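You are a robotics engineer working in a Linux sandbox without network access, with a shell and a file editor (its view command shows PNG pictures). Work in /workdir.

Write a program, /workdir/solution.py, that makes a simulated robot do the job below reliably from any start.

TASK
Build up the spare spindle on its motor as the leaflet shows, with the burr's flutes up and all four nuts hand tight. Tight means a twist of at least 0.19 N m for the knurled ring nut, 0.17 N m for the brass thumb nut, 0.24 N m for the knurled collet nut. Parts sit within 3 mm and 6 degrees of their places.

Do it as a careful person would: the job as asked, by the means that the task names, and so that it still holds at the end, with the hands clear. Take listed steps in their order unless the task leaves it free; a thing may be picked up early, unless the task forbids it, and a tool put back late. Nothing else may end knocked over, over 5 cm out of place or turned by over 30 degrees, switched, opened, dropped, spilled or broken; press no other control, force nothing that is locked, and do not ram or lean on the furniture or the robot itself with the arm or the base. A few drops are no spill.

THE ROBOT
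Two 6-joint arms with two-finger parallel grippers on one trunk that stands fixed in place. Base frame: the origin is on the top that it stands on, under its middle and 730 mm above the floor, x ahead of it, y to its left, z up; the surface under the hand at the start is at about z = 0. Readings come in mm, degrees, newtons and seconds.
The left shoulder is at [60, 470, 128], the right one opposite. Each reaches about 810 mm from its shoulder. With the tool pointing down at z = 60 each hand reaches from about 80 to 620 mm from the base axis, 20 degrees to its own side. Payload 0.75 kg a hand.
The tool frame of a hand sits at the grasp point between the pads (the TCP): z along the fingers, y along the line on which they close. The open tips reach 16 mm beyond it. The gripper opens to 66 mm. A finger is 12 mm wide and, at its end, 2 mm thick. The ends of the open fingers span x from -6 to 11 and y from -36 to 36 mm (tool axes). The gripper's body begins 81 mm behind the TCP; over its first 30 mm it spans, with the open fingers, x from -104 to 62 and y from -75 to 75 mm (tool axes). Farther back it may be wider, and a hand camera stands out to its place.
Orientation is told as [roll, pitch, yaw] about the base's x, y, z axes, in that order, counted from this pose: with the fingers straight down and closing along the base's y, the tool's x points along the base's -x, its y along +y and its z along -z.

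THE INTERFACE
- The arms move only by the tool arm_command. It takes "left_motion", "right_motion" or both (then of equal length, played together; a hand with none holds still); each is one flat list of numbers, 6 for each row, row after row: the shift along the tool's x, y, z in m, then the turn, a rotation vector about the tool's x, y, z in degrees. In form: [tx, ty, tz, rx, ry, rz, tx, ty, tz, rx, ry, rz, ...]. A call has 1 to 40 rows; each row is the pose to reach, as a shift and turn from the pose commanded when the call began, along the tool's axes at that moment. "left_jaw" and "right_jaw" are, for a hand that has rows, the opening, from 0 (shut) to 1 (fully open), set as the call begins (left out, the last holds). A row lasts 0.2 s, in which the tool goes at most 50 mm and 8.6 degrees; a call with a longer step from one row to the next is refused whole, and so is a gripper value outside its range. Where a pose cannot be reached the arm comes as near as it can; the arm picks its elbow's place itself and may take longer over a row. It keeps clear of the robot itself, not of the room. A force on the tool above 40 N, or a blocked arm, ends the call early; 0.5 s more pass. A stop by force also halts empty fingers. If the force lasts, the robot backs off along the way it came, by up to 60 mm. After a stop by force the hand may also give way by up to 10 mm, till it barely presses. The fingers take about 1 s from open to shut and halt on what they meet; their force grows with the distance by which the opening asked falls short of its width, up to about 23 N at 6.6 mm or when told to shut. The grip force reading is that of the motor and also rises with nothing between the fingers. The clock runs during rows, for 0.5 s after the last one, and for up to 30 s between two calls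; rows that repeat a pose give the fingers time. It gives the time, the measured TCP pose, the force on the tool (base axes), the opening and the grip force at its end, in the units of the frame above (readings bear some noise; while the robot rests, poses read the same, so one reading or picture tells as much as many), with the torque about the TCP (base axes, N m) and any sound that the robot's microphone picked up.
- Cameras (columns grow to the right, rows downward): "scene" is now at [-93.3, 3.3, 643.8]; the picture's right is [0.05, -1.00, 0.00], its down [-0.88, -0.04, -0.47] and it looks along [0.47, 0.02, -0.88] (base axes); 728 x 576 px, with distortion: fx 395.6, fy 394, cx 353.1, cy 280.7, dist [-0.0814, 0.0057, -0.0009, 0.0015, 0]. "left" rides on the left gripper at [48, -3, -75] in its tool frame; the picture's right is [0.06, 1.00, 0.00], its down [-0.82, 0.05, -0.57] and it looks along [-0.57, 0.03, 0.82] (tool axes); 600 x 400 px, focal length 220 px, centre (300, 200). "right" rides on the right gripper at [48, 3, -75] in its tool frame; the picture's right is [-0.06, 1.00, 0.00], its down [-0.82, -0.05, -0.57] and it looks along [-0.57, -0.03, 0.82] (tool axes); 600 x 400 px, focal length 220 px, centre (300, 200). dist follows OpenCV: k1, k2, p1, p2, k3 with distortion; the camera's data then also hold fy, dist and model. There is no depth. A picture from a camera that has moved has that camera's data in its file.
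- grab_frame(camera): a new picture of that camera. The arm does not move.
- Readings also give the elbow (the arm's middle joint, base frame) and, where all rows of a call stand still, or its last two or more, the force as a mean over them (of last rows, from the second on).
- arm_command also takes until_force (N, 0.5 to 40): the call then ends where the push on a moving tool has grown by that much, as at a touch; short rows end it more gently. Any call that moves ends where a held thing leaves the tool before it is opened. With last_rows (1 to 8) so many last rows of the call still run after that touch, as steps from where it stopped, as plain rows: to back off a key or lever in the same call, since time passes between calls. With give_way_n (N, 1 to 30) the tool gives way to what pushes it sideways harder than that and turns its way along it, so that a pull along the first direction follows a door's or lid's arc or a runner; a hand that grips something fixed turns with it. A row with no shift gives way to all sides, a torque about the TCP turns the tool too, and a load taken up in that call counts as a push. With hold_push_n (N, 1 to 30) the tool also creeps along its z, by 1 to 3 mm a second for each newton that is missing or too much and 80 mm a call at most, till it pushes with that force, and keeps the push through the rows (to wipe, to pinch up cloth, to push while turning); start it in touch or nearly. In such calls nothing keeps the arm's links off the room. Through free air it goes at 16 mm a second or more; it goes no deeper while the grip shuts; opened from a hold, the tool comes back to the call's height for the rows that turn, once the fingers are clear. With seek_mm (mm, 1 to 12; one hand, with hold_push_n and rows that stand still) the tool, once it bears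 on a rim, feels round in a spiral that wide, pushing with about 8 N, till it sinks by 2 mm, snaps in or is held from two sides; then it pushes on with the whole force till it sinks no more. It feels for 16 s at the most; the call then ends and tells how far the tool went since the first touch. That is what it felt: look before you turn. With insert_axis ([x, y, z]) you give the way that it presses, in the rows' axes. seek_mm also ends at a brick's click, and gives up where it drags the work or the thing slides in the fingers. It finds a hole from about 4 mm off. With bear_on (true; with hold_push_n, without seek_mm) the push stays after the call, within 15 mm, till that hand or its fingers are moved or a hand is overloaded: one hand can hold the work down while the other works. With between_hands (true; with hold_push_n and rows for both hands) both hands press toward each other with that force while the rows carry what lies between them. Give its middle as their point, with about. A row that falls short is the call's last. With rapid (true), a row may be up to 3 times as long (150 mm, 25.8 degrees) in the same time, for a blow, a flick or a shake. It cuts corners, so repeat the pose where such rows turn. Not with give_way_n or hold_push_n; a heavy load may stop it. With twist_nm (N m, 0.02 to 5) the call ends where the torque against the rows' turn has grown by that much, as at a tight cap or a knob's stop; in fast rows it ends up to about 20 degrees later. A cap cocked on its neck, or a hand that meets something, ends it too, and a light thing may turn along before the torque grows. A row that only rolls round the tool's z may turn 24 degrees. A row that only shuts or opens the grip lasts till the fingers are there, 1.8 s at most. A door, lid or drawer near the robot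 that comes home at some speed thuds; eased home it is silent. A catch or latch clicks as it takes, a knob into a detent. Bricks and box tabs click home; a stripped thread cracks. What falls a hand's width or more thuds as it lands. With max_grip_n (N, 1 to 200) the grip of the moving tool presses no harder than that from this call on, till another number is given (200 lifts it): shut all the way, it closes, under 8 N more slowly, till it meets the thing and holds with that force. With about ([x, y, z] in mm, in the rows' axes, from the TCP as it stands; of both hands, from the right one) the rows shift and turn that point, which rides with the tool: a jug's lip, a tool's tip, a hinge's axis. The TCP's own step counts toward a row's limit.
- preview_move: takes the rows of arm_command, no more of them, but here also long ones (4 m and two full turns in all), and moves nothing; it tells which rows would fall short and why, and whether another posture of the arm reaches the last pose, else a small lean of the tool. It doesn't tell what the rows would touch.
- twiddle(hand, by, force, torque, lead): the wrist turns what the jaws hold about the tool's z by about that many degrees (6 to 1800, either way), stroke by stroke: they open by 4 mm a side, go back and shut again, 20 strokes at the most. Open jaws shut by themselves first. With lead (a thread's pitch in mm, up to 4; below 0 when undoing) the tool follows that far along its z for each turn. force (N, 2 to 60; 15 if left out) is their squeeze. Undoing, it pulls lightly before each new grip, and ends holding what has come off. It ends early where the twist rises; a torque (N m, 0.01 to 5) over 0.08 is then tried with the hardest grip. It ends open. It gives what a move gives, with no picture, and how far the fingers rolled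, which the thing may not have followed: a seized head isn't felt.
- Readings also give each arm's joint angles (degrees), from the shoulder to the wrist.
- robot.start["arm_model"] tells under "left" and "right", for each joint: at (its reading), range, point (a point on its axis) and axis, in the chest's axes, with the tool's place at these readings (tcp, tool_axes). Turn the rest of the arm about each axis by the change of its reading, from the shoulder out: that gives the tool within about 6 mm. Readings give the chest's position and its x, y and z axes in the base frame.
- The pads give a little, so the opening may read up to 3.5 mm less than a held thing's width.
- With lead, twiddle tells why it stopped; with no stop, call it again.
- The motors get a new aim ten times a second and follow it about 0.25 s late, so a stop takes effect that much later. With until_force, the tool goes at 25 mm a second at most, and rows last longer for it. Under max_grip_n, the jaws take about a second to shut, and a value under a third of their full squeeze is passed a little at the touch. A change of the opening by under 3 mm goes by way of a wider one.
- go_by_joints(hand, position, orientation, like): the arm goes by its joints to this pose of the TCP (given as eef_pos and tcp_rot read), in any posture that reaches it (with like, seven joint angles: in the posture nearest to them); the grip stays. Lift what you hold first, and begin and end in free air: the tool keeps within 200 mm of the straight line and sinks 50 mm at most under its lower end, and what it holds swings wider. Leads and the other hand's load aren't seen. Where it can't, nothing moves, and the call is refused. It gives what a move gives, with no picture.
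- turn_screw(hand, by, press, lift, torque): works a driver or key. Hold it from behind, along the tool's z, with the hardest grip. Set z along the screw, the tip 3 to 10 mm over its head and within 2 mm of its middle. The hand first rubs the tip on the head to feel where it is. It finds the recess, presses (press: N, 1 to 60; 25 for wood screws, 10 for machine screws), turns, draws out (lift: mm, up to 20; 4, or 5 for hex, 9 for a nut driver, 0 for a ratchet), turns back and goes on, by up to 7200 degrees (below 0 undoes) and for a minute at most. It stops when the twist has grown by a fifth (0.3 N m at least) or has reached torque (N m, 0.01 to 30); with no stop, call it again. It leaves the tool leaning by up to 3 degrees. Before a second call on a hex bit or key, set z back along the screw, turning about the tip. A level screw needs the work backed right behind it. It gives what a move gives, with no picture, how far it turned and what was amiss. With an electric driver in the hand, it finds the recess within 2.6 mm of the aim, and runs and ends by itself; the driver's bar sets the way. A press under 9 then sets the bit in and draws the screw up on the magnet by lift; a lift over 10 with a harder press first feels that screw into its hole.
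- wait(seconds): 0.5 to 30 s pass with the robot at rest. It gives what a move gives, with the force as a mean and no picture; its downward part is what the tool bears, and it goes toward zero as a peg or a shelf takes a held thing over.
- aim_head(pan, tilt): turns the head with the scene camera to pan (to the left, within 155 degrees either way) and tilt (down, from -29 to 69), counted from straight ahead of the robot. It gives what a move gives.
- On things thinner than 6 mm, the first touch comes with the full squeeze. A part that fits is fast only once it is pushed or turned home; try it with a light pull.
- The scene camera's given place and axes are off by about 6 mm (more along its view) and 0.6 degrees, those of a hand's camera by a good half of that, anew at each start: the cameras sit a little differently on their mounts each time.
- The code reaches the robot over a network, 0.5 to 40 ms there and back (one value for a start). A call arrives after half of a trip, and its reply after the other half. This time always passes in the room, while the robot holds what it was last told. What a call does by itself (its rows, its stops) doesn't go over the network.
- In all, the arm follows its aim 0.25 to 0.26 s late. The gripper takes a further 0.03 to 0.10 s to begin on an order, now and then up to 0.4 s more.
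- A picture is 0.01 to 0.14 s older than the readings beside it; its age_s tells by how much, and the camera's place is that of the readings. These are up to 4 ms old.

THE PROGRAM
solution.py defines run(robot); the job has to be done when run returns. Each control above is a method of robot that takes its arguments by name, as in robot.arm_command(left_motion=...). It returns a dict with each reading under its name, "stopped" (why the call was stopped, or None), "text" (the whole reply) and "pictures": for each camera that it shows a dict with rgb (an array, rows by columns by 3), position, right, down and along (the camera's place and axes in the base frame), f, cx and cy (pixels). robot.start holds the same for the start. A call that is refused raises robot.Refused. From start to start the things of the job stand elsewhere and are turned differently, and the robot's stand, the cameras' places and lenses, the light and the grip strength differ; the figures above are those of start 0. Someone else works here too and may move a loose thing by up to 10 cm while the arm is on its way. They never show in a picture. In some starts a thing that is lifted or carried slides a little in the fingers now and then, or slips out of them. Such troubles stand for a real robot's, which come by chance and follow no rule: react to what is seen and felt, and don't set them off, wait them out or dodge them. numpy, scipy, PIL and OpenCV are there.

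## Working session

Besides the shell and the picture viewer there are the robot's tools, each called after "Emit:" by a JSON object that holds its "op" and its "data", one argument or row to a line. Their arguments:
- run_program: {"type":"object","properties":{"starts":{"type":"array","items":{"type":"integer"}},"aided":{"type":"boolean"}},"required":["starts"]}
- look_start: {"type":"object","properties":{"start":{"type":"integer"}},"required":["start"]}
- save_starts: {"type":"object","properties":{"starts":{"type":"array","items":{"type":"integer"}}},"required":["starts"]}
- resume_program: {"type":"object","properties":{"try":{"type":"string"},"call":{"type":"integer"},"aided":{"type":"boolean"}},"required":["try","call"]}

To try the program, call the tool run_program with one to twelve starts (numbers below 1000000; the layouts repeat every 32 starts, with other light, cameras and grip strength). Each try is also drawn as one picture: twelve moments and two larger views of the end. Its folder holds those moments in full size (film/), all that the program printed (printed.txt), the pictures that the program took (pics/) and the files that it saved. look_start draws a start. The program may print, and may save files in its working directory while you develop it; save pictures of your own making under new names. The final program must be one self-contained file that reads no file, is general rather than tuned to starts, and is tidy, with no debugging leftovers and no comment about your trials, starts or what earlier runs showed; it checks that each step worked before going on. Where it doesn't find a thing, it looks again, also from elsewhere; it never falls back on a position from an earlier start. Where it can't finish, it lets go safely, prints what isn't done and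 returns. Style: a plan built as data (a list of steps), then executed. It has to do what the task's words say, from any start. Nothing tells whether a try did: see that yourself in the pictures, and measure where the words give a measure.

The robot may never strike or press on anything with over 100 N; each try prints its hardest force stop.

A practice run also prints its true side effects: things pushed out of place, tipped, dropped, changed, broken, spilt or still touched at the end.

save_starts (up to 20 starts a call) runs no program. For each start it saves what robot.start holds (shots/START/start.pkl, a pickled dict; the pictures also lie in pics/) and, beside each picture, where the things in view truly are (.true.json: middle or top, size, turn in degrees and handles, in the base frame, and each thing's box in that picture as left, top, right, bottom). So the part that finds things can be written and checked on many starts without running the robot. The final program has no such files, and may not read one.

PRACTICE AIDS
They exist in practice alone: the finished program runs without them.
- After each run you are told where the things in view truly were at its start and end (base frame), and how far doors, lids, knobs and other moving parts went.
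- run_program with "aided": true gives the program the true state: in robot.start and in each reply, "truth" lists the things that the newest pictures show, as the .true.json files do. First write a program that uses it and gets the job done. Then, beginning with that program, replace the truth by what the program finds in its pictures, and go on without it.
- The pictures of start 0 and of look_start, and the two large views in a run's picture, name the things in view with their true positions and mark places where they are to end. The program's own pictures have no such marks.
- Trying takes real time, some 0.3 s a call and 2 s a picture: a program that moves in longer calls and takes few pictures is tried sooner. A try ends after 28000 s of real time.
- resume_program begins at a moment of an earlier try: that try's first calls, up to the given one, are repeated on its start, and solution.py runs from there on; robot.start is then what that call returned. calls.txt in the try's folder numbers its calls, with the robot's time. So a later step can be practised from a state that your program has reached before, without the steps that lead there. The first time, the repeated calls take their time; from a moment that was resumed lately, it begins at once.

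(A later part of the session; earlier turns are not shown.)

```bash
cd /workdir; for s in 9 2; do echo "-- $s"; /tmp/L 018 $s | awk '/== brass thumb/{n++} n==2' | grep -v "more\|down\|fits" | awk '/== dust/{exit}1' | cut -c1-150 | head -32; done
```

```text
-- 9
== brass thumb nut (806.0, 507)
 MOTOR [-1.73 0.85 -0.14] 0.45 0.7 125
 inspect brass thumb nut [-129.44 98.65 10.38] 90 True 0.71 40 TRUE [-130. 100. 11.] tilt 90 yaw -88.0
 inspect brass thumb nut [-129.5 99.43 10.59] 90 True 0.59 55 TRUE [-130. 100. 11.] tilt 90 yaw -88.0
 inspect brass thumb nut [-129.6 99.41 10.86] 90 True 0.62 96 TRUE [-130. 100. 11.] tilt 90 yaw -88.0
 grip brass thumb nut left 10.6 lean 50 [ 9.66 0. 16.63] to [ -87. -276.] 1 [-97. 18. 120. 47. 59. 47.] [-78. 56. 50. -4. 23. 2.]
 close 0.9 [-0.01 -0.29 -0.12 0.66 -0.22 0. ] 0.72 TRUE [-130. 100. 11.] tilt 90 yaw -88.0
 at [ 0.12 0.43 -0.41 -0.17 0.06 0.22] [-0.2, -3.0, -4.1]
 shut 20.3 [ 0.39 0.23 -0.58 -0.05 -0.04 0.06]
 held foot [ -85.42 -272.45 24.31] mid [ -85.41 -272.51 31.66] 0.4 TRUE [ -86. -272. 32.] tilt 1 yaw -65.0
 inspect brass thumb nut [ -86.97 -273.56 19.18] 0 True 0.78 34 TRUE [ -87. -274. 20.] tilt 0 yaw -66.0
 inspect brass thumb nut [ -87.11 -273.57 19.26] 0 True 0.67 57 TRUE [ -87. -274. 20.] tilt 0 yaw -66.0
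 grip brass thumb nut right 0.2 lean 0 [ 0. 0. 20.2] to [ 0 -49] 1 [ 60. -3. 135. -3. 47. 3.] [65. 33. 46. -4. 99. -2.]
 close 0.78 [-0.16 -0.24 0.08 0.04 -0.07 -0. ] 0.76 TRUE [ -87. -274. 20.] tilt 0 yaw -66.0
 at [ 0.06 -0.62 0.88 0.06 -0.02 0.1 ] [-0.2, -1.1, 1.8]
 shut 20.6 [ 0.13 0.04 1.04 -0.15 0.06 -0.01]
 MOTOR [-1.03 -1.18 -0.1 ] 0.41 0.58 194
 held foot [ -3. -46.76 206.36] mid [ -3.02 -46.65 213.71] 0.9 TRUE [ -3. -47. 214.] tilt 0 yaw -55.0
 MOTOR [-0.72 -0.68 0.06] 0.58 0.54 161
 held foot [ -1. -50.27 189.5 ] mid [ -0.98 -50.06 196.85] 1.7 TRUE [ -1. -50. 197.] tilt 0 yaw -55.0
 peck 188.7
 MOTOR [-0.73 -0.98 0. ] 0.52 0.6 183
 held foot [ -0.83 -50.38 189.56] mid [ -0.88 -50.4 196.91] 0.4 TRUE [ -1. -50. 196.] tilt 2 yaw -55.0
 peck 194.3
 roll 133 186.6 [0.79 1.42 2.18] 20.8 [1.6, 1.9, -4.9] -0.01 0.0 False
 roll 259 185.9 [1.11 0.11 6. ] 20.5 [2.1, 4.5, 8.6] 0.02 0.0 False
 roll 260 185.2 [ 1.16 -0.11 5.37] 20.8 [0.8, -1.4, 0.4] 0.0 0.0 False
 roll 259 184.4 [ 1.22 -0.4 2.11] 20.9 [2.3, 4.2, 1.8] 0.05 0.0 False
 # 595 arm_command stopped in row 3 (right hand): the torque grew by the amount asked
 roll 64 184.3 [ 5.78 -4.52 -2.36] 18.4 [-3.0, -5.6, 11.8] 0.21 0.17 True
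 roll 39 184.2 [-6.46 3.4 -0.78] 20.6 [4.0, 5.0, 0.3] 0.07 0.1 False
 roll 259 183.4 [-0.44 -0.15 7.68] 20.8 [2.9, 5.7, 0.2] -0.01 0.1 False
-- 2
== brass thumb nut (740.4, 501)
 inspect brass thumb nut [-149.15 -205.29 7.28] 180 True 0.77 43 TRUE [-150. -206. 8.] tilt 180 yaw -56.0
 inspect brass thumb nut [-149.48 -206.69 7.36] 180 True 0.65 77 TRUE [-150. -206. 8.] tilt 180 yaw -56.0
 grip brass thumb nut right 34.1 lean 130 [-5.66 -0. 12.77] to [ 14. -271.] 0 [102. 25. 115. -43. 78. 149.] [45. 33. 89. -4. 98. 2.]
 close 0.71 [-3.02 -1. -0.46 -0.03 0.02 0.05] 0.64 TRUE [-150. -206. 8.] tilt 180 yaw -56.0
 at [-0.64 0.66 0.13 -0.62 -0.39 -0.23] [-1.9, 5.8, 1.2]
 shut 20.8 [-0.42 -0.85 -0.04 -0.27 -0.28 -0.35]
 held foot [ 15.89 -267.86 42.73] mid [ 10.51 -272.85 43.21] 86.3 TRUE [ 10. -273. 44.] tilt 91 yaw -45.0
 inspect brass thumb nut [ 12.03 -275.02 22.27] 90 True 0.82 36 TRUE [ 11. -276. 23.] tilt 90 yaw -47.0
 inspect brass thumb nut [ 10.45 -275.76 22.94] 90 True 0.66 67 TRUE [ 11. -276. 23.] tilt 90 yaw -47.0
 grip brass thumb nut right 20.5 lean 50 [-5.66 0. 22.63] to [ -87. -204.] 1 [ 31. -6. 152. 94. 21. -100.] [ 84. 33. 96. -32. 94. -28.]
 close 0.85 [ 0.02 0.32 -1.82 0.6 -0.07 -0.06] 0.84 TRUE [ 11. -276. 23.] tilt 90 yaw -47.0
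 at [-0.03 0.5 0.63 -0.03 -0.03 -0.09] [0.4, 0.4, 0.9]
 shut 20.6 [ 0.06 0.5 0.54 -0.09 -0.01 -0.17]
 held foot [ -85.89 -204.24 31.61] mid [ -86.01 -204.23 38.96] 0.9 TRUE [ -86. -203. 40.] tilt 0 yaw -19.0
 inspect brass thumb nut [ -86.16 -203. 19.15] 0 True 0.92 44 TRUE [ -87. -203. 20.] tilt 0 yaw -19.0
 grip brass thumb nut right 0.7 lean 0 [ 0. 0. 20.2] to [ 0 -49] 1 [ 66. 8. 121. -4. 52. 6.] [ 64. 34. 44. -4. 102. 4.]
 close 0.71 [-0.08 -0.34 0.08 0.09 -0.09 0. ] 0.82 TRUE [ -87. -203. 20.] tilt 0 yaw -19.0
 at [ 0.26 -0.32 -0.6 -0.08 -0.23 -0.15] [1.9, 3.7, -1.4]
 shut 20.4 [ 0.53 -0.24 -0.7 -0.08 -0.23 -0.15]
 MOTOR [-1.24 -0.68 -0. ] 0.45 0.68 206
 held foot [ -1.15 -48.77 209.36] mid [ -1.12 -48.65 216.71] 1.0 TRUE [ -2. -49. 218.] tilt 0 yaw -18.0
 roll 126 187.5 [0.21 1.52 3.67] 20.4 [5.4, 8.8, -4.1] -0.02 0.0 False
 roll 259 186.8 [ 1.04 -0.17 5.97] 20.7 [-0.3, -1.0, -0.2] 0.01 0.0 False
 roll 259 186.1 [ 1.02 -0.3 3.77] 20.4 [1.3, 2.1, 1.2] 0.02 0.0 False
 roll 259 185.3 [ 0.78 -0.07 5.15] 20.6 [-2.3, -4.0, 0.2] 0.05 0.0 False
 roll 259 184.6 [0.31 0.93 3.04] 20.8 [-1.2, -0.8, -1.0] 0.0 0.0 False
 roll 259 183.9 [0.58 0.66 4.09] 20.5 [0.4, -2.2, -1.1] 0.03 0.0 False
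 roll 259 183.2 [ 0.53 -0.19 4.72] 21.0 [0.3, 1.5, -0.5] 0.02 0.0 False
 # 619 arm_command stopped in row 10 (right hand): the torque grew by the amount asked
 roll 214 182.6 [0.28 0.66 7.64] 20.3 [-1.0, -2.5, 6.0] 0.08 0.08 False
 # 631 arm_command stopped in row 3 (right hand): the torque grew by the amount asked
```

```bash
cd /workdir; python - <<'E'
import json,numpy as np
np.set_printoptions(suppress=True,linewidth=200,precision=1)
L=[json.loads(l) for l in open('runs/018_start2/calls.jsonl')]
idx=[i for i,d in enumerate(L) if 19<d.get('right_finger_gap',0)<22]
i0=idx[0]
seg=[d for d in L[i0:] if d['call'] in('arm_command','go_by_joints')]
k=[j for j,d in enumerate(seg) if 'twist_nm' in d['args']][0]
for d in seg[k-6:k+42]:
    a=d['args'];m=np.array(a.get('right_motion',[0]*6)).reshape(-1,6)
    print(d['n'],d['call'][:3],len(m),m[-1]*(1e3,1e3,1e3,1,1,1),a.get('right_jaw') and round(a['right_jaw'],2),'|',np.array(d['right_eef_pos']),np.array(d['right_tcp_rot'])[:2],np.array(d['right_joint angles'])[[0,1,3,4,5,6]],np.array(d['right_wrist_force']).round(),d['right_wrist_torque'][2])
E
```

```text
313 arm 1 [0. 0. 0. 0. 0. 0.] None | [ 234.8 -434.1  274.1] [ 0.6 -3.3] [ 10.8 -35.4 112.6   0.7  99.6  -0.9] [2. 1. 0.] -0.01
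314 arm 1 [0. 0. 0. 0. 0. 0.] None | [ 234.7 -434.2  274. ] [ 0.6 -3.2] [ 10.8 -35.4 112.6   0.7  99.6  -0.9] [ 2. -0.  1.] -0.02
315 arm 1 [0. 0. 0. 0. 0. 0.] None | [ 234.7 -434.2  274. ] [ 0.6 -3.2] [ 10.8 -35.4 112.6   0.7  99.6  -0.9] [1. 1. 1.] 0.0
316 arm 1 [0. 0. 0. 0. 0. 0.] None | [ 234.8 -434.1  274.3] [ 0.6 -3.2] [ 10.8 -35.4 112.6   0.7  99.6  -0.9] [2. 2. 1.] 0.0
317 arm 1 [0. 0. 0. 0. 0. 0.] None | [ 234.8 -434.1  274.2] [ 0.6 -3.2] [ 10.8 -35.4 112.6   0.7  99.6  -0.9] [2. 0. 0.] 0.0
318 arm 1 [0. 0. 0. 0. 0. 0.] None | [ 234.7 -434.1  274.2] [ 0.6 -3.2] [ 10.8 -35.4 112.6   0.7  99.6  -0.9] [1. 1. 1.] -0.03
319 arm 1 [0. 0. 0. 0. 0. 0.] None | [ 234.6 -434.2  274.1] [ 0.6 -3.2] [ 10.8 -35.4 112.7   0.7  99.6  -0.9] [ 1. -0.  1.] -0.02
320 arm 1 [0. 0. 0. 0. 0. 0.] None | [ 234.5 -434.2  274.1] [ 0.6 -3.2] [ 10.8 -35.5 112.7   0.7  99.7  -0.9] [1. 1. 1.] -0.05
321 arm 1 [0. 0. 0. 0. 0. 0.] None | [ 234.4 -434.2  274.1] [ 0.6 -3.2] [ 10.8 -35.5 112.7   0.7  99.7  -0.9] [ 1.  0. -1.] -0.04
322 arm 1 [0. 0. 0. 0. 0. 0.] None | [ 234.4 -434.2  274. ] [ 0.6 -3.2] [ 10.8 -35.5 112.7   0.7  99.7  -0.9] [ 1.  0. -0.] 0.01
323 arm 1 [0. 0. 0. 0. 0. 0.] None | [ 234.4 -434.2  274. ] [ 0.6 -3.2] [ 10.8 -35.5 112.7   0.7  99.7  -0.9] [ 2. -0.  1.] 0.0
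324 arm 1 [0. 0. 0. 0. 0. 0.] None | [ 234.4 -434.2  274. ] [ 0.6 -3.2] [ 10.8 -35.5 112.7   0.7  99.7  -0.9] [1. 0. 1.] -0.01
325 arm 1 [0. 0. 0. 0. 0. 0.] None | [ 234.3 -434.3  274. ] [ 0.6 -3.2] [ 10.8 -35.5 112.7   0.7  99.7  -0.9] [1. 0. 1.] -0.02
326 arm 1 [0. 0. 0. 0. 0. 0.] None | [ 234.  -434.4  273.8] [ 0.6 -3.2] [ 10.8 -35.5 112.7   0.7  99.7  -0.9] [ 0.  0. -1.] -0.04
327 arm 1 [0. 0. 0. 0. 0. 0.] None | [ 234.  -434.4  273.8] [ 0.6 -3.2] [ 10.8 -35.5 112.7   0.7  99.7  -0.9] [1. 1. 0.] -0.04
328 arm 1 [0. 0. 0. 0. 0. 0.] None | [ 234.  -434.4  273.8] [ 0.6 -3.2] [ 10.8 -35.5 112.7   0.7  99.7  -0.9] [0. 1. 0.] -0.02
329 arm 1 [0. 0. 0. 0. 0. 0.] None | [ 234.  -434.4  273.8] [ 0.6 -3.2] [ 10.8 -35.5 112.7   0.7  99.7  -0.9] [ 0. -0. -1.] -0.01
330 arm 1 [0. 0. 0. 0. 0. 0.] None | [ 234.  -434.4  273.8] [ 0.6 -3.2] [ 10.8 -35.5 112.7   0.7  99.7  -0.9] [ 2.  0. -1.] 0.0
331 arm 1 [0. 0. 0. 0. 0. 0.] None | [ 233.9 -434.4  273.8] [ 0.6 -3.2] [ 10.8 -35.5 112.7   0.7  99.7  -0.9] [ 0.  0. -0.] 0.01
332 arm 1 [0. 0. 0. 0. 0. 0.] None | [ 233.9 -434.5  273.8] [ 0.6 -3.2] [ 10.8 -35.5 112.7   0.7  99.7  -0.9] [ 0.  0. -0.] -0.05
333 arm 1 [0. 0. 0. 0. 0. 0.] None | [ 233.9 -434.5  273.8] [ 0.6 -3.2] [ 10.7 -35.5 112.7   0.7  99.7  -0.9] [-0.  0. -0.] -0.03
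334 arm 1 [0. 0. 0. 0. 0. 0.] None | [ 233.9 -434.5  273.8] [ 0.6 -3.2] [ 10.7 -35.5 112.7   0.7  99.7  -0.9] [-0.  1. -0.] 0.02
335 arm 1 [0. 0. 0. 0. 0. 0.] None | [ 233.8 -434.5  273.8] [ 0.6 -3.2] [ 10.7 -35.5 112.7   0.7  99.7  -0.9] [-1. -0. -0.] -0.03
336 arm 1 [0. 0. 0. 0. 0. 0.] None | [ 233.8 -434.5  273.8] [ 0.7 -3.2] [ 10.7 -35.5 112.7   0.7  99.7  -0.9] [ 1.  0. -0.] 0.02
337 arm 1 [0. 0. 0. 0. 0. 0.] None | [ 233.8 -434.5  273.8] [ 0.7 -3.2] [ 10.7 -35.6 112.7   0.7  99.7  -0.9] [ 1.  1. -0.] -0.02
338 arm 1 [0. 0. 0. 0. 0. 0.] None | [ 233.8 -434.5  273.8] [ 0.7 -3.2] [ 10.7 -35.6 112.7   0.7  99.7  -0.9] [-0. -1.  0.] 0.02
339 arm 1 [0. 0. 0. 0. 0. 0.] None | [ 233.8 -434.5  273.8] [ 0.7 -3.2] [ 10.7 -35.6 112.7   0.7  99.7  -0.9] [ 0.  1. -1.] -0.03
340 arm 1 [0. 0. 0. 0. 0. 0.] None | [ 233.8 -434.5  273.8] [ 0.7 -3.2] [ 10.7 -35.6 112.7   0.7  99.7  -0.9] [-0.  0. -0.] 0.04
341 arm 1 [0. 0. 0. 0. 0. 0.] None | [ 233.8 -434.5  273.9] [ 0.7 -3.2] [ 10.7 -35.6 112.7   0.7  99.7  -0.9] [ 1. -0. -0.] 0.01
342 arm 1 [0. 0. 0. 0. 0. 0.] None | [ 233.8 -434.5  273.9] [ 0.7 -3.2] [ 10.7 -35.6 112.7   0.7  99.7  -0.9] [-0.  0.  0.] 0.0
343 arm 1 [0. 0. 0. 0. 0. 0.] None | [ 233.7 -434.5  273.9] [ 0.7 -3.2] [ 10.7 -35.6 112.7   0.7  99.7  -0.9] [ 0. -0.  0.] 0.0
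344 arm 1 [0. 0. 0. 0. 0. 0.] None | [ 233.7 -434.5  273.9] [ 0.7 -3.2] [ 10.7 -35.6 112.7   0.7  99.7  -0.9] [-0. -1.  0.] -0.02
345 arm 1 [0. 0. 0. 0. 0. 0.] None | [ 233.7 -434.6  273.9] [ 0.7 -3.2] [ 10.7 -35.6 112.7   0.7  99.7  -0.9] [ 1. -0. -0.] -0.07
346 arm 1 [0. 0. 0. 0. 0. 0.] None | [ 233.7 -434.5  273.9] [ 0.7 -3.2] [ 10.7 -35.6 112.7   0.7  99.7  -0.9] [ 0. -0.  0.] -0.02
347 go_ 1 [0. 0. 0. 0. 0. 0.] None | [ 233.7 -434.6  273.9] [ 0.7 -3.2] [ 10.7 -35.6 112.7   0.7  99.7  -0.9] [ 0.  0. -1.] 0.01
348 arm 1 [0. 0. 0. 0. 0. 0.] None | [ 233.7 -434.6  273.9] [ 0.7 -3.2] [ 10.7 -35.6 112.7   0.7  99.7  -0.9] [-1.  0. -1.] -0.03
349 arm 1 [0. 0. 0. 0. 0. 0.] None | [ 233.7 -434.6  273.9] [ 0.7 -3.2] [ 10.7 -35.6 112.7   0.7  99.7  -0.9] [ 0.  1. -0.] -0.01
350 arm 1 [0. 0. 0. 0. 0. 0.] None | [ 233.7 -434.6  273.9] [ 0.7 -3.2] [ 10.7 -35.6 112.7   0.7  99.7  -0.9] [1. 1. 0.] -0.01
351 arm 1 [0. 0. 0. 0. 0. 0.] None | [ 233.7 -434.6  273.9] [ 0.7 -3.2] [ 10.7 -35.6 112.7   0.7  99.7  -0.9] [ 1.  0. -0.] 0.0
352 arm 1 [0. 0. 0. 0. 0. 0.] None | [ 233.7 -434.6  273.9] [ 0.7 -3.2] [ 10.7 -35.6 112.7   0.7  99.7  -0.9] [ 0. -0. -0.] 0.0
353 arm 1 [0. 0. 0. 0. 0. 0.] None | [ 233.7 -434.6  273.9] [ 0.7 -3.2] [ 10.7 -35.6 112.7   0.7  99.7  -0.9] [-0.  0. -1.] 0.02
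355 arm 1 [0. 0. 0. 0. 0. 0.] None | [ 233.7 -434.6  273.9] [ 0.7 -3.2] [ 10.7 -35.6 112.7   0.7  99.7  -1. ] [-1. -0. -0.] 0.02
357 arm 1 [0. 0. 0. 0. 0. 0.] None | [ 233.7 -434.6  274. ] [ 0.7 -3.2] [ 10.7 -35.6 112.7   0.7  99.7  -1. ] [ 0. -0.  0.] -0.01
359 arm 1 [0. 0. 0. 0. 0. 0.] None | [ 233.7 -434.6  274. ] [ 0.7 -3.2] [ 10.7 -35.6 112.7   0.7  99.7  -1. ] [ 0.  1. -1.] -0.04
360 arm 1 [0. 0. 0. 0. 0. 0.] None | [ 233.7 -434.6  274. ] [ 0.7 -3.2] [ 10.7 -35.6 112.7   0.7  99.7  -1. ] [-0. -0. -0.] 0.0
361 arm 1 [0. 0. 0. 0. 0. 0.] None | [ 233.7 -434.6  274. ] [ 0.7 -3.2] [ 10.7 -35.6 112.7   0.7  99.7  -1. ] [ 1. -1.  0.] -0.02
362 arm 1 [0. 0. 0. 0. 0. 0.] None | [ 233.7 -434.6  274. ] [ 0.7 -3.2] [ 10.7 -35.6 112.7   0.7  99.7  -1. ] [0. 1. 0.] -0.03
363 arm 1 [0. 0. 0. 0. 0. 0.] None | [ 233.7 -434.6  274. ] [ 0.7 -3.2] [ 10.7 -35.6 112.7   0.7  99.7  -1. ] [ 0.  0. -0.] 0.01
```

```bash
cd /workdir; cat > /tmp/C.py <<'E'
import json,sys,numpy as np
np.set_printoptions(suppress=True,linewidth=200,precision=1)
run,h,a0,a1=sys.argv[1],sys.argv[2],int(sys.argv[3]),int(sys.argv[4])
for l in open(f'/workdir/runs/{run}/calls.jsonl'):
    d=json.loads(l)
    if not a0<=d['n']<=a1 or d['call'] not in('arm_command','go_by_joints'):continue
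    a=d['args'];m=np.array(a.get(h+'_motion',[0]*6)).reshape(-1,6)
    f=lambda v:' '.join(f'{x:.1f}' for x in v)
    print(d['n'],d['call'][0],len(m),f(m[-1]*(1e3,1e3,1e3,1,1,1)).replace('-0.0','0').replace('0.0','0'),'J%.2f'%a[h+'_jaw'] if h+'_jaw' in a else '','|',f(d[h+'_eef_pos']),'|',f(np.array(d[h+'_joint angles'])[[0,1,3,4,5,6]]),'|',*np.array(d[h+'_wrist_force']).round().astype(int),d[h+'_wrist_torque'][2],d[h+'_finger_gap'])
E
python /tmp/C.py 018_start2 right 583 612
```

```text
583 a 1 -1.5 1.0 -2.3 0 0.5 0.3  | 293.2 -16.3 204.3 | 64.5 34.0 44.4 -4.4 101.9 -129.5 | 5 11 3 0.05 29.0
584 a 1 1.1 -1.2 4.8 -0.1 -0.6 0  | 292.7 -16.1 204.0 | 64.5 34.0 44.5 -4.3 101.8 -129.4 | -2 -3 -2 0.02 29.0
585 a 1 0 0 0 0 0 0 J0.00 | 291.7 -15.3 203.9 | 64.6 34.0 44.4 -4.1 101.8 -129.4 | -3 -6 -1 -0.02 20.5
586 a 12 0 0 0 0 0 -100.6  | 293.9 -16.2 203.5 | 64.3 34.0 44.6 -4.1 101.7 129.3 | 1 2 1 0.02 20.4
587 a 1 0 0 0 0 0 0 J0.44 | 293.4 -16.0 203.5 | 64.3 34.0 44.6 -4.0 101.7 129.7 | 1 0 -1 -0.03 29.5
588 a 12 0 0 0 0 0 100.2  | 292.2 -16.0 204.0 | 64.5 34.0 44.5 -4.1 101.9 -129.5 | 0 1 2 -0.02 29.5
589 a 1 0.3 0.6 0.2 -0.1 0.3 0.5  | 293.5 -15.9 204.3 | 64.5 34.0 44.5 -4.4 101.6 -129.6 | 1 2 0 0.03 29.5
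590 a 1 -1.3 0.3 -0.2 0 -0.5 -0.2  | 291.7 -17.4 204.3 | 64.5 34.0 44.5 -4.2 102.3 -129.6 | -2 -5 -4 -0.02 29.5
591 a 1 1.9 -1.0 -0.1 0.2 0.5 0.1  | 292.3 -16.1 204.2 | 64.5 34.0 44.5 -4.2 101.9 -129.6 | -1 -2 -1 0.01 29.5
592 a 1 0 0 0 0 0 0 J0.00 | 292.1 -15.2 204.7 | 64.6 34.0 44.4 -4.3 101.7 -129.6 | -2 -4 1 0.04 20.6
593 a 12 0 0 0 0 0 -100.5  | 293.6 -16.0 204.2 | 64.5 34.0 44.5 -4.4 101.7 129.5 | -2 -4 0 0.05 20.6
594 a 1 0 0 0 0 0 0 J0.44 | 293.2 -15.8 204.2 | 64.5 34.0 44.4 -4.2 101.7 129.8 | 0 -1 -1 0.0 28.4
595 a 12 0 0 0 0 0 100.1  | 293.6 -15.5 204.3 | 64.5 34.0 44.5 -4.4 101.5 -129.6 | 0 -1 0 0.01 28.4
596 a 1 -1.2 0.5 0.1 -0.1 -0.3 0.4  | 293.4 -15.1 203.9 | 64.5 34.0 44.6 -4.4 101.5 -129.6 | 4 7 3 0.01 28.4
597 a 1 0 0.4 0.4 -0.2 0 -0.1  | 292.0 -16.7 202.2 | 64.5 34.0 44.9 -4.3 101.7 -129.6 | -2 -6 -4 0.04 28.4
598 a 1 0.8 -0.7 1.7 0.1 0.2 0  | 292.3 -16.7 202.4 | 64.5 33.9 44.9 -4.3 101.7 -129.6 | -1 -2 0 -0.02 28.4
599 a 1 0 0 0 0 0 0 J0.00 | 293.3 -15.0 202.1 | 64.6 33.8 45.2 -4.5 100.9 -129.6 | 5 9 8 -0.01 20.8
600 a 12 0 0 0 0 0 -100.4  | 293.1 -15.0 201.4 | 64.6 33.9 45.2 -4.5 100.9 129.5 | -1 -1 -1 0.0 20.8
601 a 1 0 0 0 0 0 0 J0.44 | 292.8 -14.9 201.4 | 64.6 33.9 45.2 -4.3 100.9 130.0 | 1 3 0 -0.03 28.9
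602 a 12 0 0 0 0 0 100  | 293.4 -15.5 202.2 | 64.6 33.9 45.1 -4.6 101.1 -129.6 | -1 -4 -3 -0.01 28.9
603 a 1 -1.0 0.1 0.1 -0.1 -0.2 0.3  | 293.4 -15.7 202.4 | 64.6 33.9 45.1 -4.6 101.2 -129.7 | 0 -1 -1 0.0 28.9
604 a 1 -0.2 -0.1 -0.2 0 0 -0.1  | 293.3 -15.7 202.5 | 64.6 33.8 45.1 -4.6 101.2 -129.7 | 2 4 2 0.02 28.9
605 a 1 -0.2 0 -0.1 0 0 0  | 293.3 -15.8 202.4 | 64.6 33.8 45.1 -4.6 101.2 -129.7 | 1 4 1 -0.04 28.9
606 a 1 0 0 0 0 0 0 J0.00 | 293.0 -15.2 202.3 | 64.6 33.8 45.2 -4.5 101.0 -129.6 | 4 10 6 0.0 20.5
607 a 12 0 0 0 0 0 -100.4  | 293.4 -15.3 201.7 | 64.5 33.9 45.2 -4.3 101.0 129.3 | 0 -2 -1 0.03 20.5
608 a 1 0 0 0 0 0 0 J0.44 | 292.3 -16.6 202.9 | 64.5 33.9 44.9 -4.3 101.7 129.7 | -2 -7 -4 0.01 29.2
609 a 12 0 0 0 0 0 100.3  | 292.1 -17.1 202.8 | 64.5 33.9 44.9 -4.4 101.8 -129.4 | 0 -2 -1 0.04 29.2
610 a 1 0.6 -0.5 -0.3 0.3 0.1 0.4  | 293.4 -15.0 202.8 | 64.6 33.9 44.9 -4.4 101.1 -129.5 | 3 6 3 0.0 29.2
611 a 1 -0.8 1.3 0 -0.4 -0.2 -0.1  | 292.8 -15.5 202.4 | 64.6 33.9 45.0 -4.3 101.2 -129.5 | 4 6 3 0.03 29.2
612 a 1 0 0 0 0 0 0 J0.00 | 292.1 -15.3 202.3 | 64.6 33.9 45.1 -4.3 101.2 -129.5 | 2 4 0 0.0 21.0
```

```bash
cd /workdir; python /tmp/C.py 018_start9 right 587 612
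```

```text
587 a 12 0 0 0 0 0 -100.4  | 289.0 -11.9 203.8 | 64.8 32.3 47.4 -3.4 98.4 129.4 | 2 4 2 0.05 20.9
588 a 1 0 0 0 0 0 0 J0.44 | 287.4 -11.8 203.9 | 64.9 32.3 47.5 -3.4 98.6 129.8 | -1 -2 -1 0.03 28.9
589 a 12 0 0 0 0 0 100.2  | 287.1 -12.7 199.7 | 64.9 32.3 48.3 -3.5 98.3 -129.6 | -2 -4 -4 0.03 28.9
590 a 1 1.2 1.1 -9.5 0.9 0.7 0.5  | 286.8 -11.9 207.6 | 64.9 32.2 46.9 -3.3 99.1 -129.8 | 4 9 2 -0.03 28.9
591 a 1 0.3 -1.2 6.5 -0.6 -0.1 -0.3  | 287.0 -11.5 204.2 | 64.9 32.1 47.8 -3.3 98.3 -129.8 | 4 8 3 0.02 28.9
592 a 1 -0.7 1.0 3.4 -0.3 -0.1 -0.1  | 287.2 -12.6 199.0 | 64.9 31.8 49.2 -3.5 97.4 -129.8 | 0 0 -2 0.03 29.0
593 a 1 -1.4 0.6 5.2 -0.1 -0.3 0  | 287.5 -13.0 199.0 | 64.9 31.3 50.1 -3.6 96.6 -129.8 | 4 8 6 -0.02 28.9
594 a 1 0 0 0 0 0 0 J0.00 | 284.7 -12.5 199.1 | 65.2 31.2 50.2 -3.5 96.7 -128.6 | 1 5 0 -0.25 21.3
595 a 12 0 0 0 0 0 -101.5  | 293.5 -11.8 199.6 | 64.5 31.2 50.1 -3.8 95.5 -101.5 | 6 5 0 -0.1 19.5
596 g 1 0 0 0 0 0 0  | 293.5 -11.8 199.4 | 64.5 31.2 50.2 -3.9 95.4 -101.8 | 0 -1 6 0.0 19.5
597 a 4 0 0 0 0 0 10  | 293.4 -12.9 199.4 | 64.5 31.1 50.4 -3.9 95.5 -91.8 | 0 1 9 0.04 19.5
598 a 4 0 0 0 0 0 10  | 293.1 -13.6 199.5 | 64.5 31.1 50.4 -3.9 95.8 -82.0 | -5 -9 5 0.09 19.5
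599 a 4 0 0 0 0 0 10  | 293.1 -14.9 199.3 | 64.4 31.1 50.4 -4.0 96.0 -72.6 | -3 -7 8 0.14 19.4
600 a 4 0 0 0 0 0 7.9  | 293.5 -16.1 199.3 | 64.3 31.0 50.5 -4.0 96.2 -64.9 | -3 -6 12 0.21 18.4
601 a 1 0 0 0 0 0 0 J0.44 | 294.6 -13.5 196.0 | 64.4 31.3 50.8 -4.1 95.3 -63.5 | 1 1 2 -0.04 28.3
602 a 3 0 0 0 0 0 -66.5  | 307.3 -15.7 192.8 | 63.1 31.8 50.6 -4.3 94.5 -128.2 | 3 -1 -4 -0.29 29.8
603 a 3 -7.1 -0.5 -10.5 -0.1 -1.6 3.5  | 305.2 -17.3 197.2 | 62.9 32.4 48.5 -3.3 96.9 -125.4 | 5 1 -9 -0.27 30.1
604 a 2 -2.2 0.8 -14.0 1.0 1.0 2.3  | 304.2 -18.1 197.6 | 63.0 32.6 48.2 -3.6 97.5 -122.8 | 12 12 -7 -0.22 29.9
605 a 2 -3.3 -1.7 -3.3 0.3 -0.2 1.9  | 303.5 -18.6 197.9 | 63.0 32.5 48.2 -3.6 97.7 -120.9 | 12 11 -10 -0.25 30.0
606 a 2 -2.1 0.7 14.2 0.7 -4.8 1.8  | 303.6 -19.7 197.1 | 61.3 32.4 48.5 0.6 97.7 -119.9 | 12 11 -4 -0.26 29.7
607 a 2 0.2 0.2 -0.9 2.1 -3.5 1.9  | 281.1 -12.9 197.5 | 61.9 32.4 48.7 5.8 98.8 -119.9 | 3 8 3 0.0 28.3
608 a 1 2.4 -2.3 -1.3 0.1 2.1 -1.3  | 281.4 -11.3 197.2 | 62.4 32.1 49.1 4.8 98.0 -121.0 | 5 10 5 0.01 28.3
609 a 1 0 0 0 0 0 0 J0.00 | 283.1 -13.0 197.7 | 62.3 32.0 49.2 4.2 98.1 -120.6 | 4 6 1 -0.06 20.7
610 a 4 0 0 0 0 0 10  | 283.0 -11.9 197.9 | 62.4 32.0 49.2 4.2 97.9 -111.6 | 2 4 0 0.07 20.7
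611 a 4 0 0 0 0 0 10  | 282.8 -11.3 198.3 | 62.4 31.9 49.2 4.3 97.7 -101.9 | 3 5 0 0.11 20.7
612 a 4 0 0 0 0 0 9.7  | 282.9 -10.4 198.4 | 62.4 31.9 49.2 4.3 97.5 -91.9 | -1 0 -4 0.08 20.6
```

```bash
cd /workdir; cat dev/c_view.py; cat dev/replay.py; sed -n 1,101p dev/a_geom.py | grep -n "def \|\"\"\"" | cut -c1-170
```

```text
from b_shape import *

# ---------------------------------------------------------------- pictures


class View:
    """One picture, and where its camera stood."""

    def __init__(self, picture, camera):
        self.f, self.centre = picture["f"], np.array([picture["cx"], picture["cy"]]) - 0.5
        self.camera = camera
        rgb = np.ascontiguousarray(picture["rgb"][:, :, :3])
        if picture.get("dist") is not None:
            given, plain = (np.array([[self.f, 0, self.centre[0]], [0, fy, self.centre[1]], [0, 0, 1]])
                            for fy in (picture.get("fy", self.f), self.f))
            rgb = cv2.undistort(rgb, given, np.array(picture["dist"], float), None, plain)
        self.rgb = rgb
        self.soft = cv2.GaussianBlur(rgb.astype(np.float32), (0, 0), 0.6)
        self.size = np.array(rgb.shape[1::-1])
        self.unmask()

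    @property
    def eye(self):
        return self.camera[:3, 3]

    def project(self, points):
        q = carry(inv(self.camera), points)
        return np.where(q[..., 2:] > 5, q[..., :2] / np.maximum(q[..., 2:], 5) * self.f + self.centre, -1e4)

    def rays(self, uv):
        uv = (np.asarray(uv, float) - self.centre) / self.f
        return np.concatenate([uv, np.ones_like(uv[..., :1])], -1) @ self.camera[:3, :3].T

    def on_level(self, uv, z):
        rays = self.rays(uv)
        return self.eye + rays * (z - self.eye[2]) / np.minimum(rays[..., 2:], -1e-6)

    def read(self, image, uv):
        u, v = (np.clip(uv[..., k] + 0.5, 0, self.size[k] - 1).astype(np.int32) for k in (0, 1))
        return image[v, u]

    def outline(self, points, grow=0):
        """A mask of the hull of the points."""
        uv, mask = self.project(points), np.zeros_like(self.open)
        uv = np.clip(uv[uv[:, 0] > -1e4], -9000, 9000)
        if len(uv) > 2:
            hull = cv2.convexHull(uv.round().astype(np.int32))
            cv2.fillConvexPoly(mask, hull, 1)
            cv2.polylines(mask, [hull], True, 1, 2 * grow + 1)
        return mask

    def shows(self, points, covers=()):
        seen = self.read(self.open, self.project(points)) > 0
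        for body in covers:
            if seen.any():
                seen[seen] = ~body.hides(points[seen], self.eye)
        return seen

    def unmask(self):
        self.open = np.pad(np.ones(self.size[::-1] - 8, np.uint8), 4)
        self.__dict__.pop("grain", None)

    def discount(self, bodies, covers=()):
        """Masks the edges of these bodies, so that they do not pass for those of other things."""
        lines = np.zeros_like(self.open)
        for body in bodies:
            for uv in self.project(carry(body.T, self.trace(body, [*bodies, *covers], 1.5)[0])):
                cv2.circle(lines, uv.round().astype(int).tolist(), 2, 1, -1)
        self.open = self.open & (1 - lines)
        self.__dict__.pop("grain", None)

    def grain(self):
        """At each pixel a vector: its length tells how clear the edge is, its angle is twice the edge's."""
        light = np.log(cv2.GaussianBlur(self.soft, (0, 0), 0.7) + 25)
        plain = light.mean(2, keepdims=True)
        light = 0.6 * plain + 4 * (light - plain)
        gx, gy = (cv2.Sobel(light, -1, k, 1 - k, scale=1 / 8) for k in (1, 0))
        xx, yy, xy = (cv2.transform(a * b, np.ones((1, 3))) for a, b in ((gx, gx), (gy, gy), (gx, gy)))
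        scale = self.open / (xx + yy + 0.05 ** 2)
        return cv2.GaussianBlur(cv2.merge([(xx - yy) * scale, 2 * xy * scale]), (0, 0), 1.0)

    def tones(self):
        """The picture with changes of hue, which shadows do not make, brought out."""
        light = np.log(self.soft + 25)
        return 0.8 * self.soft.mean(2, keepdims=True) + 400 * (light - light.mean(2, keepdims=True))

    def trace(self, body, covers=(), spacing=3.0):
        """The body's edges that this picture should show, in the body's frame."""
        eye = carry(inv(body.T), self.eye)
        step = 1.2 ** round(math.log(max(spacing * norm(eye - body.shape.middle) / self.f, 1.0), 1.2))
        points, tangents = body.shape.edges(eye, step)
        keep = self.shows(carry(body.T, points), covers)
        return points[keep], tangents[keep]

    def linearise(self, T, points, tangents):
        """Pixels and normals of edge points, and how the pixels move as the body is nudged."""
        X = inv(self.camera) @ T
        q = carry(X, points)
        depth = np.maximum(q[:, 2:], 5)
        flat = q[:, :2] / depth
        by_shift = (X[None, :2, :3] - flat[:, :, None] * X[2, :3]) * (self.f / depth)[:, :, None]
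        by_turn = np.radians(np.cross(points[:, None], by_shift))
        along = unit((by_shift * tangents[:, None]).sum(2))
        return flat * self.f + self.centre, along[:, ::-1] * (1, -1), np.concatenate([by_shift, by_turn], 2)

    def nearest_edges(self, uv, normals, reach):
        """For each pixel the way along its normal to an edge, and how clear that edge is."""
        s = np.arange(-reach - 1, reach + 1.01, 0.5)
        at = (uv[:, None] + s[None, :, None] * normals[:, None]).astype(np.float32)
        colours = cv2.remap(self.tones, at, None, cv2.INTER_CUBIC, borderMode=cv2.BORDER_REPLICATE)
        slope = norm(colours[:, 2:] - colours[:, :-2], axis=2)
        peak = (slope[:, 1:-1] >= slope[:, 2:]) & (slope[:, 1:-1] > slope[:, :-2])
        merit = peak * np.minimum(slope[:, 1:-1], 25) * np.exp(-(s[2:-2] / reach) ** 2)
        i, k = np.arange(len(uv)), merit.argmax(1) + 1
        before, top, after = slope[i, k - 1], slope[i, k], slope[i, k + 1]
        way = s[k + 1] + 0.25 * (before - after) / np.minimum(before - 2 * top + after, -1e-6)
        return np.clip(way, -reach, reach), np.clip((top - 2) / 8, 0, 1) * (merit.max(1) > 0)


def edge_scores(body, views, steps, covers=(), spacing=4.0):
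    """For each nudge of the body, how much edge lies under its edges; and how many points were tried."""
    scores, count = np.zeros(len(steps)), 0
    for view in views:
        points, tangents = view.trace(body, covers, spacing)
        uv, normals, moves = view.linearise(body.T, points, tangents)
        twice = np.c_[normals[:, 0] ** 2 - normals[:, 1] ** 2, 2 * normals[:, 0] * normals[:, 1]].astype(np.float32)
        if len(points):
            moved = cv2.gemm(steps.astype(np.float32), moves.reshape(-1, 6).T.astype(np.float32), 1, None, 0)
            found = cv2.remap(view.grain, moved.reshape(len(steps), -1, 2) + uv.astype(np.float32), None, cv2.INTER_NEAREST)
            scores += np.einsum("mnk,nk->m", found, twice)
        count += len(points)
    return scores, count


@dataclass
class Fit:
    T: np.ndarray
    sharpness: np.ndarray     # inverse covariance that the edges alone give
    share: float              # of the edge points that were found
    count: int


def fit(body, views, spread, covers=(), reaches=(4, 3, 2, 1.5), start=None, spacing=3.0):
    """Lays the body's edges on those of the pictures; `spread` is the covariance of body.T."""
    T, belief = body.T if start is None else start, np.linalg.inv(spread)
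    for index, reach in enumerate(reaches):
        if index in (0, len(reaches) - 2):
            traces = [(view, *view.trace(Body(body.shape, T), covers, spacing)) for view in views]
        rows = []
        for view, points, tangents in traces:
            if len(points):
                uv, normals, moves = view.linearise(T, points, tangents)
                rows.append(((moves * normals[:, :, None]).sum(1), *view.nearest_edges(uv, normals, reach)))
        if not rows:
            return Fit(T, np.zeros((6, 6)), 0.0, 0)
        J, way, clear = (np.concatenate(part) for part in zip(*rows))
        step, pull = np.zeros(6), belief @ between(T, body.T)
        for _ in range(5):
            weight = clear / (1 + ((way - J @ step) / (0.2 + reach / 4)) ** 2) ** 2
            sharpness = J.T @ (J * weight[:, None])
            step = np.linalg.solve(sharpness + belief, J.T @ (weight * way) + pull)
        T = nudged(T, step)
    return Fit(T, sharpness, float(np.mean(clear * (np.abs(way - J @ step) < 0.7))), len(way))


def scatter(spread, count):
    """Nudges drawn from a covariance, the same ones at each call."""
    return np.random.default_rng(0).multivariate_normal(np.zeros(6), spread, count, method="eigh")


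def spread_of(*sigmas):
    return np.diag(np.square(np.array(sigmas, float)))


def spread_about(spread, T):
    """A covariance of nudges of the pose T, told as nudges of the frame that T is given in."""
    R = T[:3, :3]
    A = np.block([[R, np.radians(np.cross(T[:3, 3], R.T).T)], [np.zeros((3, 3)), R]])
    return A @ spread @ A.T
import os,sys;sys.path.insert(0,'/workdir/dev');os.chdir('/tmp')
from devtools import *
import e_parts
def replay(run,rig,verbose=False):
    V=load(run);tr,m,stand=pickle.load(open(f'/workdir/runs/{run}/truth.pkl','rb'))
    for h in HANDS:
        a=Arm.__new__(Arm);a.root=stand@pose(p=SHOULDERS[h]);a.lens=pickle.load(open(f'/workdir/runs/{run}/{h}.pkl','rb'))[1]
        a.errors,a.doubt=np.zeros(len(DOUBT)),np.diag(DOUBT**2);a.sights=[];a.drift=np.eye(4);o=[]
        for v in V:
            if v.d.get('hand')!=h:continue
            C=a.camera_at(v.q)[0];ok=a.sight(v,rig);o.append(f"{v.share:.2f}{'' if ok else '!'}/{norm(between(C,v.camera)[:3]):.1f}");v.__dict__.pop('grain',None)
        print(run[-2:],h[0],' '.join(o))
    return V
if __name__=='__main__':
    for low in (False,True):
        BOARD.rims=(low,True)
        for run in ('008_start41','008_start36','008_start32','008_start34'): replay(run,Body(RIG,np.eye(4)))
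1:"""Builds up the spare spindle on its motor, step by step as the leaflet shows.
6:"""
25:def turn(vector):
29:def rx(angle):
33:def ry(angle):
37:def rz(angle):
41:def rotvec(R):
45:def pose(R=np.eye(3), p=(0, 0, 0)):
51:def shift(x=0.0, y=0.0, z=0.0):
55:def inv(T):
59:def carry(T, points):
63:def nudged(T, step):
64:    """T shifted by step[:3] and turned by step[3:], along its own axes."""
68:def between(A, B):
69:    """The step that nudges A into B."""
74:def unit(v):
78:def angle(a, b):
82:def swing(a, b):
83:    """The least rotation that turns direction a into b."""
90:def heading(v):
94:def level(degrees):
95:    """The level direction, or directions, at these headings."""
100:def wrap(degrees, period=360.0):
```

```bash
cd /workdir; cat dev/edit.py; grep -n "fell short" -B4 runs/018_start0/log.txt | grep -v preview | cut -c1-330 | head -12
```

```text
import re
def sub(f,a,b):
    f='/workdir/dev/'+f;s=open(f).read();assert s.count(a)>=1,(f,a);open(f,'w').write(s.replace(a,b,1))
def redef(f,name,new):
    """replaces def/class NAME (at any indent) by the new text"""
    f='/workdir/dev/'+f;L=open(f).read().split('\n')
    i=[k for k,l in enumerate(L) if re.match(r'\s*(def|class) '+name+r'\b',l)];assert len(i)==1,(name,i);i=i[0]
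    ind=len(L[i])-len(L[i].lstrip());j=i+1
    while j<len(L) and (not L[j].strip() or len(L[j])-len(L[j].lstrip())>ind):j+=1
    while not L[j-1].strip():j-=1
    if not new:
        while L[i-1].lstrip().startswith('@'):i-=1
        while not L[i-1].strip():i-=1
    open(f,'w').write('\n'.join(L[:i]+(new.strip('\n').split('\n') if new else [])+L[j:]))
217-[ 1466]     more -79.1 0.29 38.3 0.5
218-[ 1472]     more -75.6 0.36 38.3 0.6
219-[ 1472]   roll 54 156.0 [1.36 0.4  4.83] 38.3 [-2.2, 1.4, 4.8] 0.36 0.32 False
220-[ 1476]   # 328 arm_command left hand out of reach, approached as far as the arm can: row 1 (row 1: the arm can't take that pose from this posture; short by 0.0 mm and 3.0 degrees)
221:[ 1477]   TROUBLE the left arm fell short of its way (472.7, 329)
```

```bash
cd /workdir; python /tmp/C.py 018_start0 left 320 329; grep -h "out of reach" runs/018_start*/log.txt | grep -v preview | cut -c9-220
```

```text
320 a 1 -0.5 0.5 -7.4 0.6 0.3 -0.1  | 238.1 24.7 175.4 | 68.6 23.8 66.8 -1.0 88.3 129.6 | 1 1 -1 0.03 47.4
321 a 1 0 0 0 0 0 0 J0.00 | 238.0 25.5 175.3 | 68.6 23.8 66.8 -1.0 88.4 129.6 | 0 2 0 0.0 39.0
322 a 12 0 0 0 0 0 -100.4  | 239.5 25.8 175.2 | 68.5 23.8 66.8 -1.1 88.4 96.2 | 2 0 4 -0.1 38.7
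323 g 1 0 0 0 0 0 0  | 239.5 25.8 175.2 | 68.5 23.8 66.8 -1.1 88.4 96.2 | 0 1 8 0.0 38.3
324 a 4 0 0 0 0 0 10  | 239.6 25.6 175.1 | 68.4 23.8 66.8 -1.0 88.3 87.6 | 0 0 8 0.21 38.3
325 a 4 0 0 0 0 0 5.2  | 239.5 25.5 175.0 | 68.4 23.8 66.9 -1.0 88.3 82.7 | 1 -6 12 0.28 38.3
326 a 4 0 0 0 0 0 4.0  | 239.3 25.4 175.0 | 68.4 23.8 66.9 -0.9 88.2 79.1 | 1 -5 12 0.29 38.3
327 a 4 0 0 0 0 0 4.0  | 239.2 25.3 174.9 | 68.4 23.8 66.9 -0.9 88.2 75.5 | -2 1 5 0.36 38.3
328 a 1 0 0 0 0 0 0 J0.71 | 239.3 25.3 175.0 | 68.5 23.8 66.9 -1.0 88.2 75.6 | -1 2 -1 -0.01 47.4
329 g 1 0 0 0 0 0 0  | 239.4 25.2 172.3 | 68.5 24.1 66.9 -1.0 88.2 75.6 | 1 0 2 0.01 47.4
  # 328 arm_command left hand out of reach, approached as far as the arm can: row 1 (row 1: the arm can't take that pose from this posture; short by 0.0 mm and 3.0 degrees)
  # 333 arm_command left hand out of reach, approached as far as the arm can: row 1 (row 1: the arm can't take that pose from this posture; short by 0.0 mm and 3.0 degrees)
  # 335 arm_command left hand out of reach, approached as far as the arm can: row 1 (row 1: the arm can't take that pose from this posture; short by 0.0 mm and 3.0 degrees)
```

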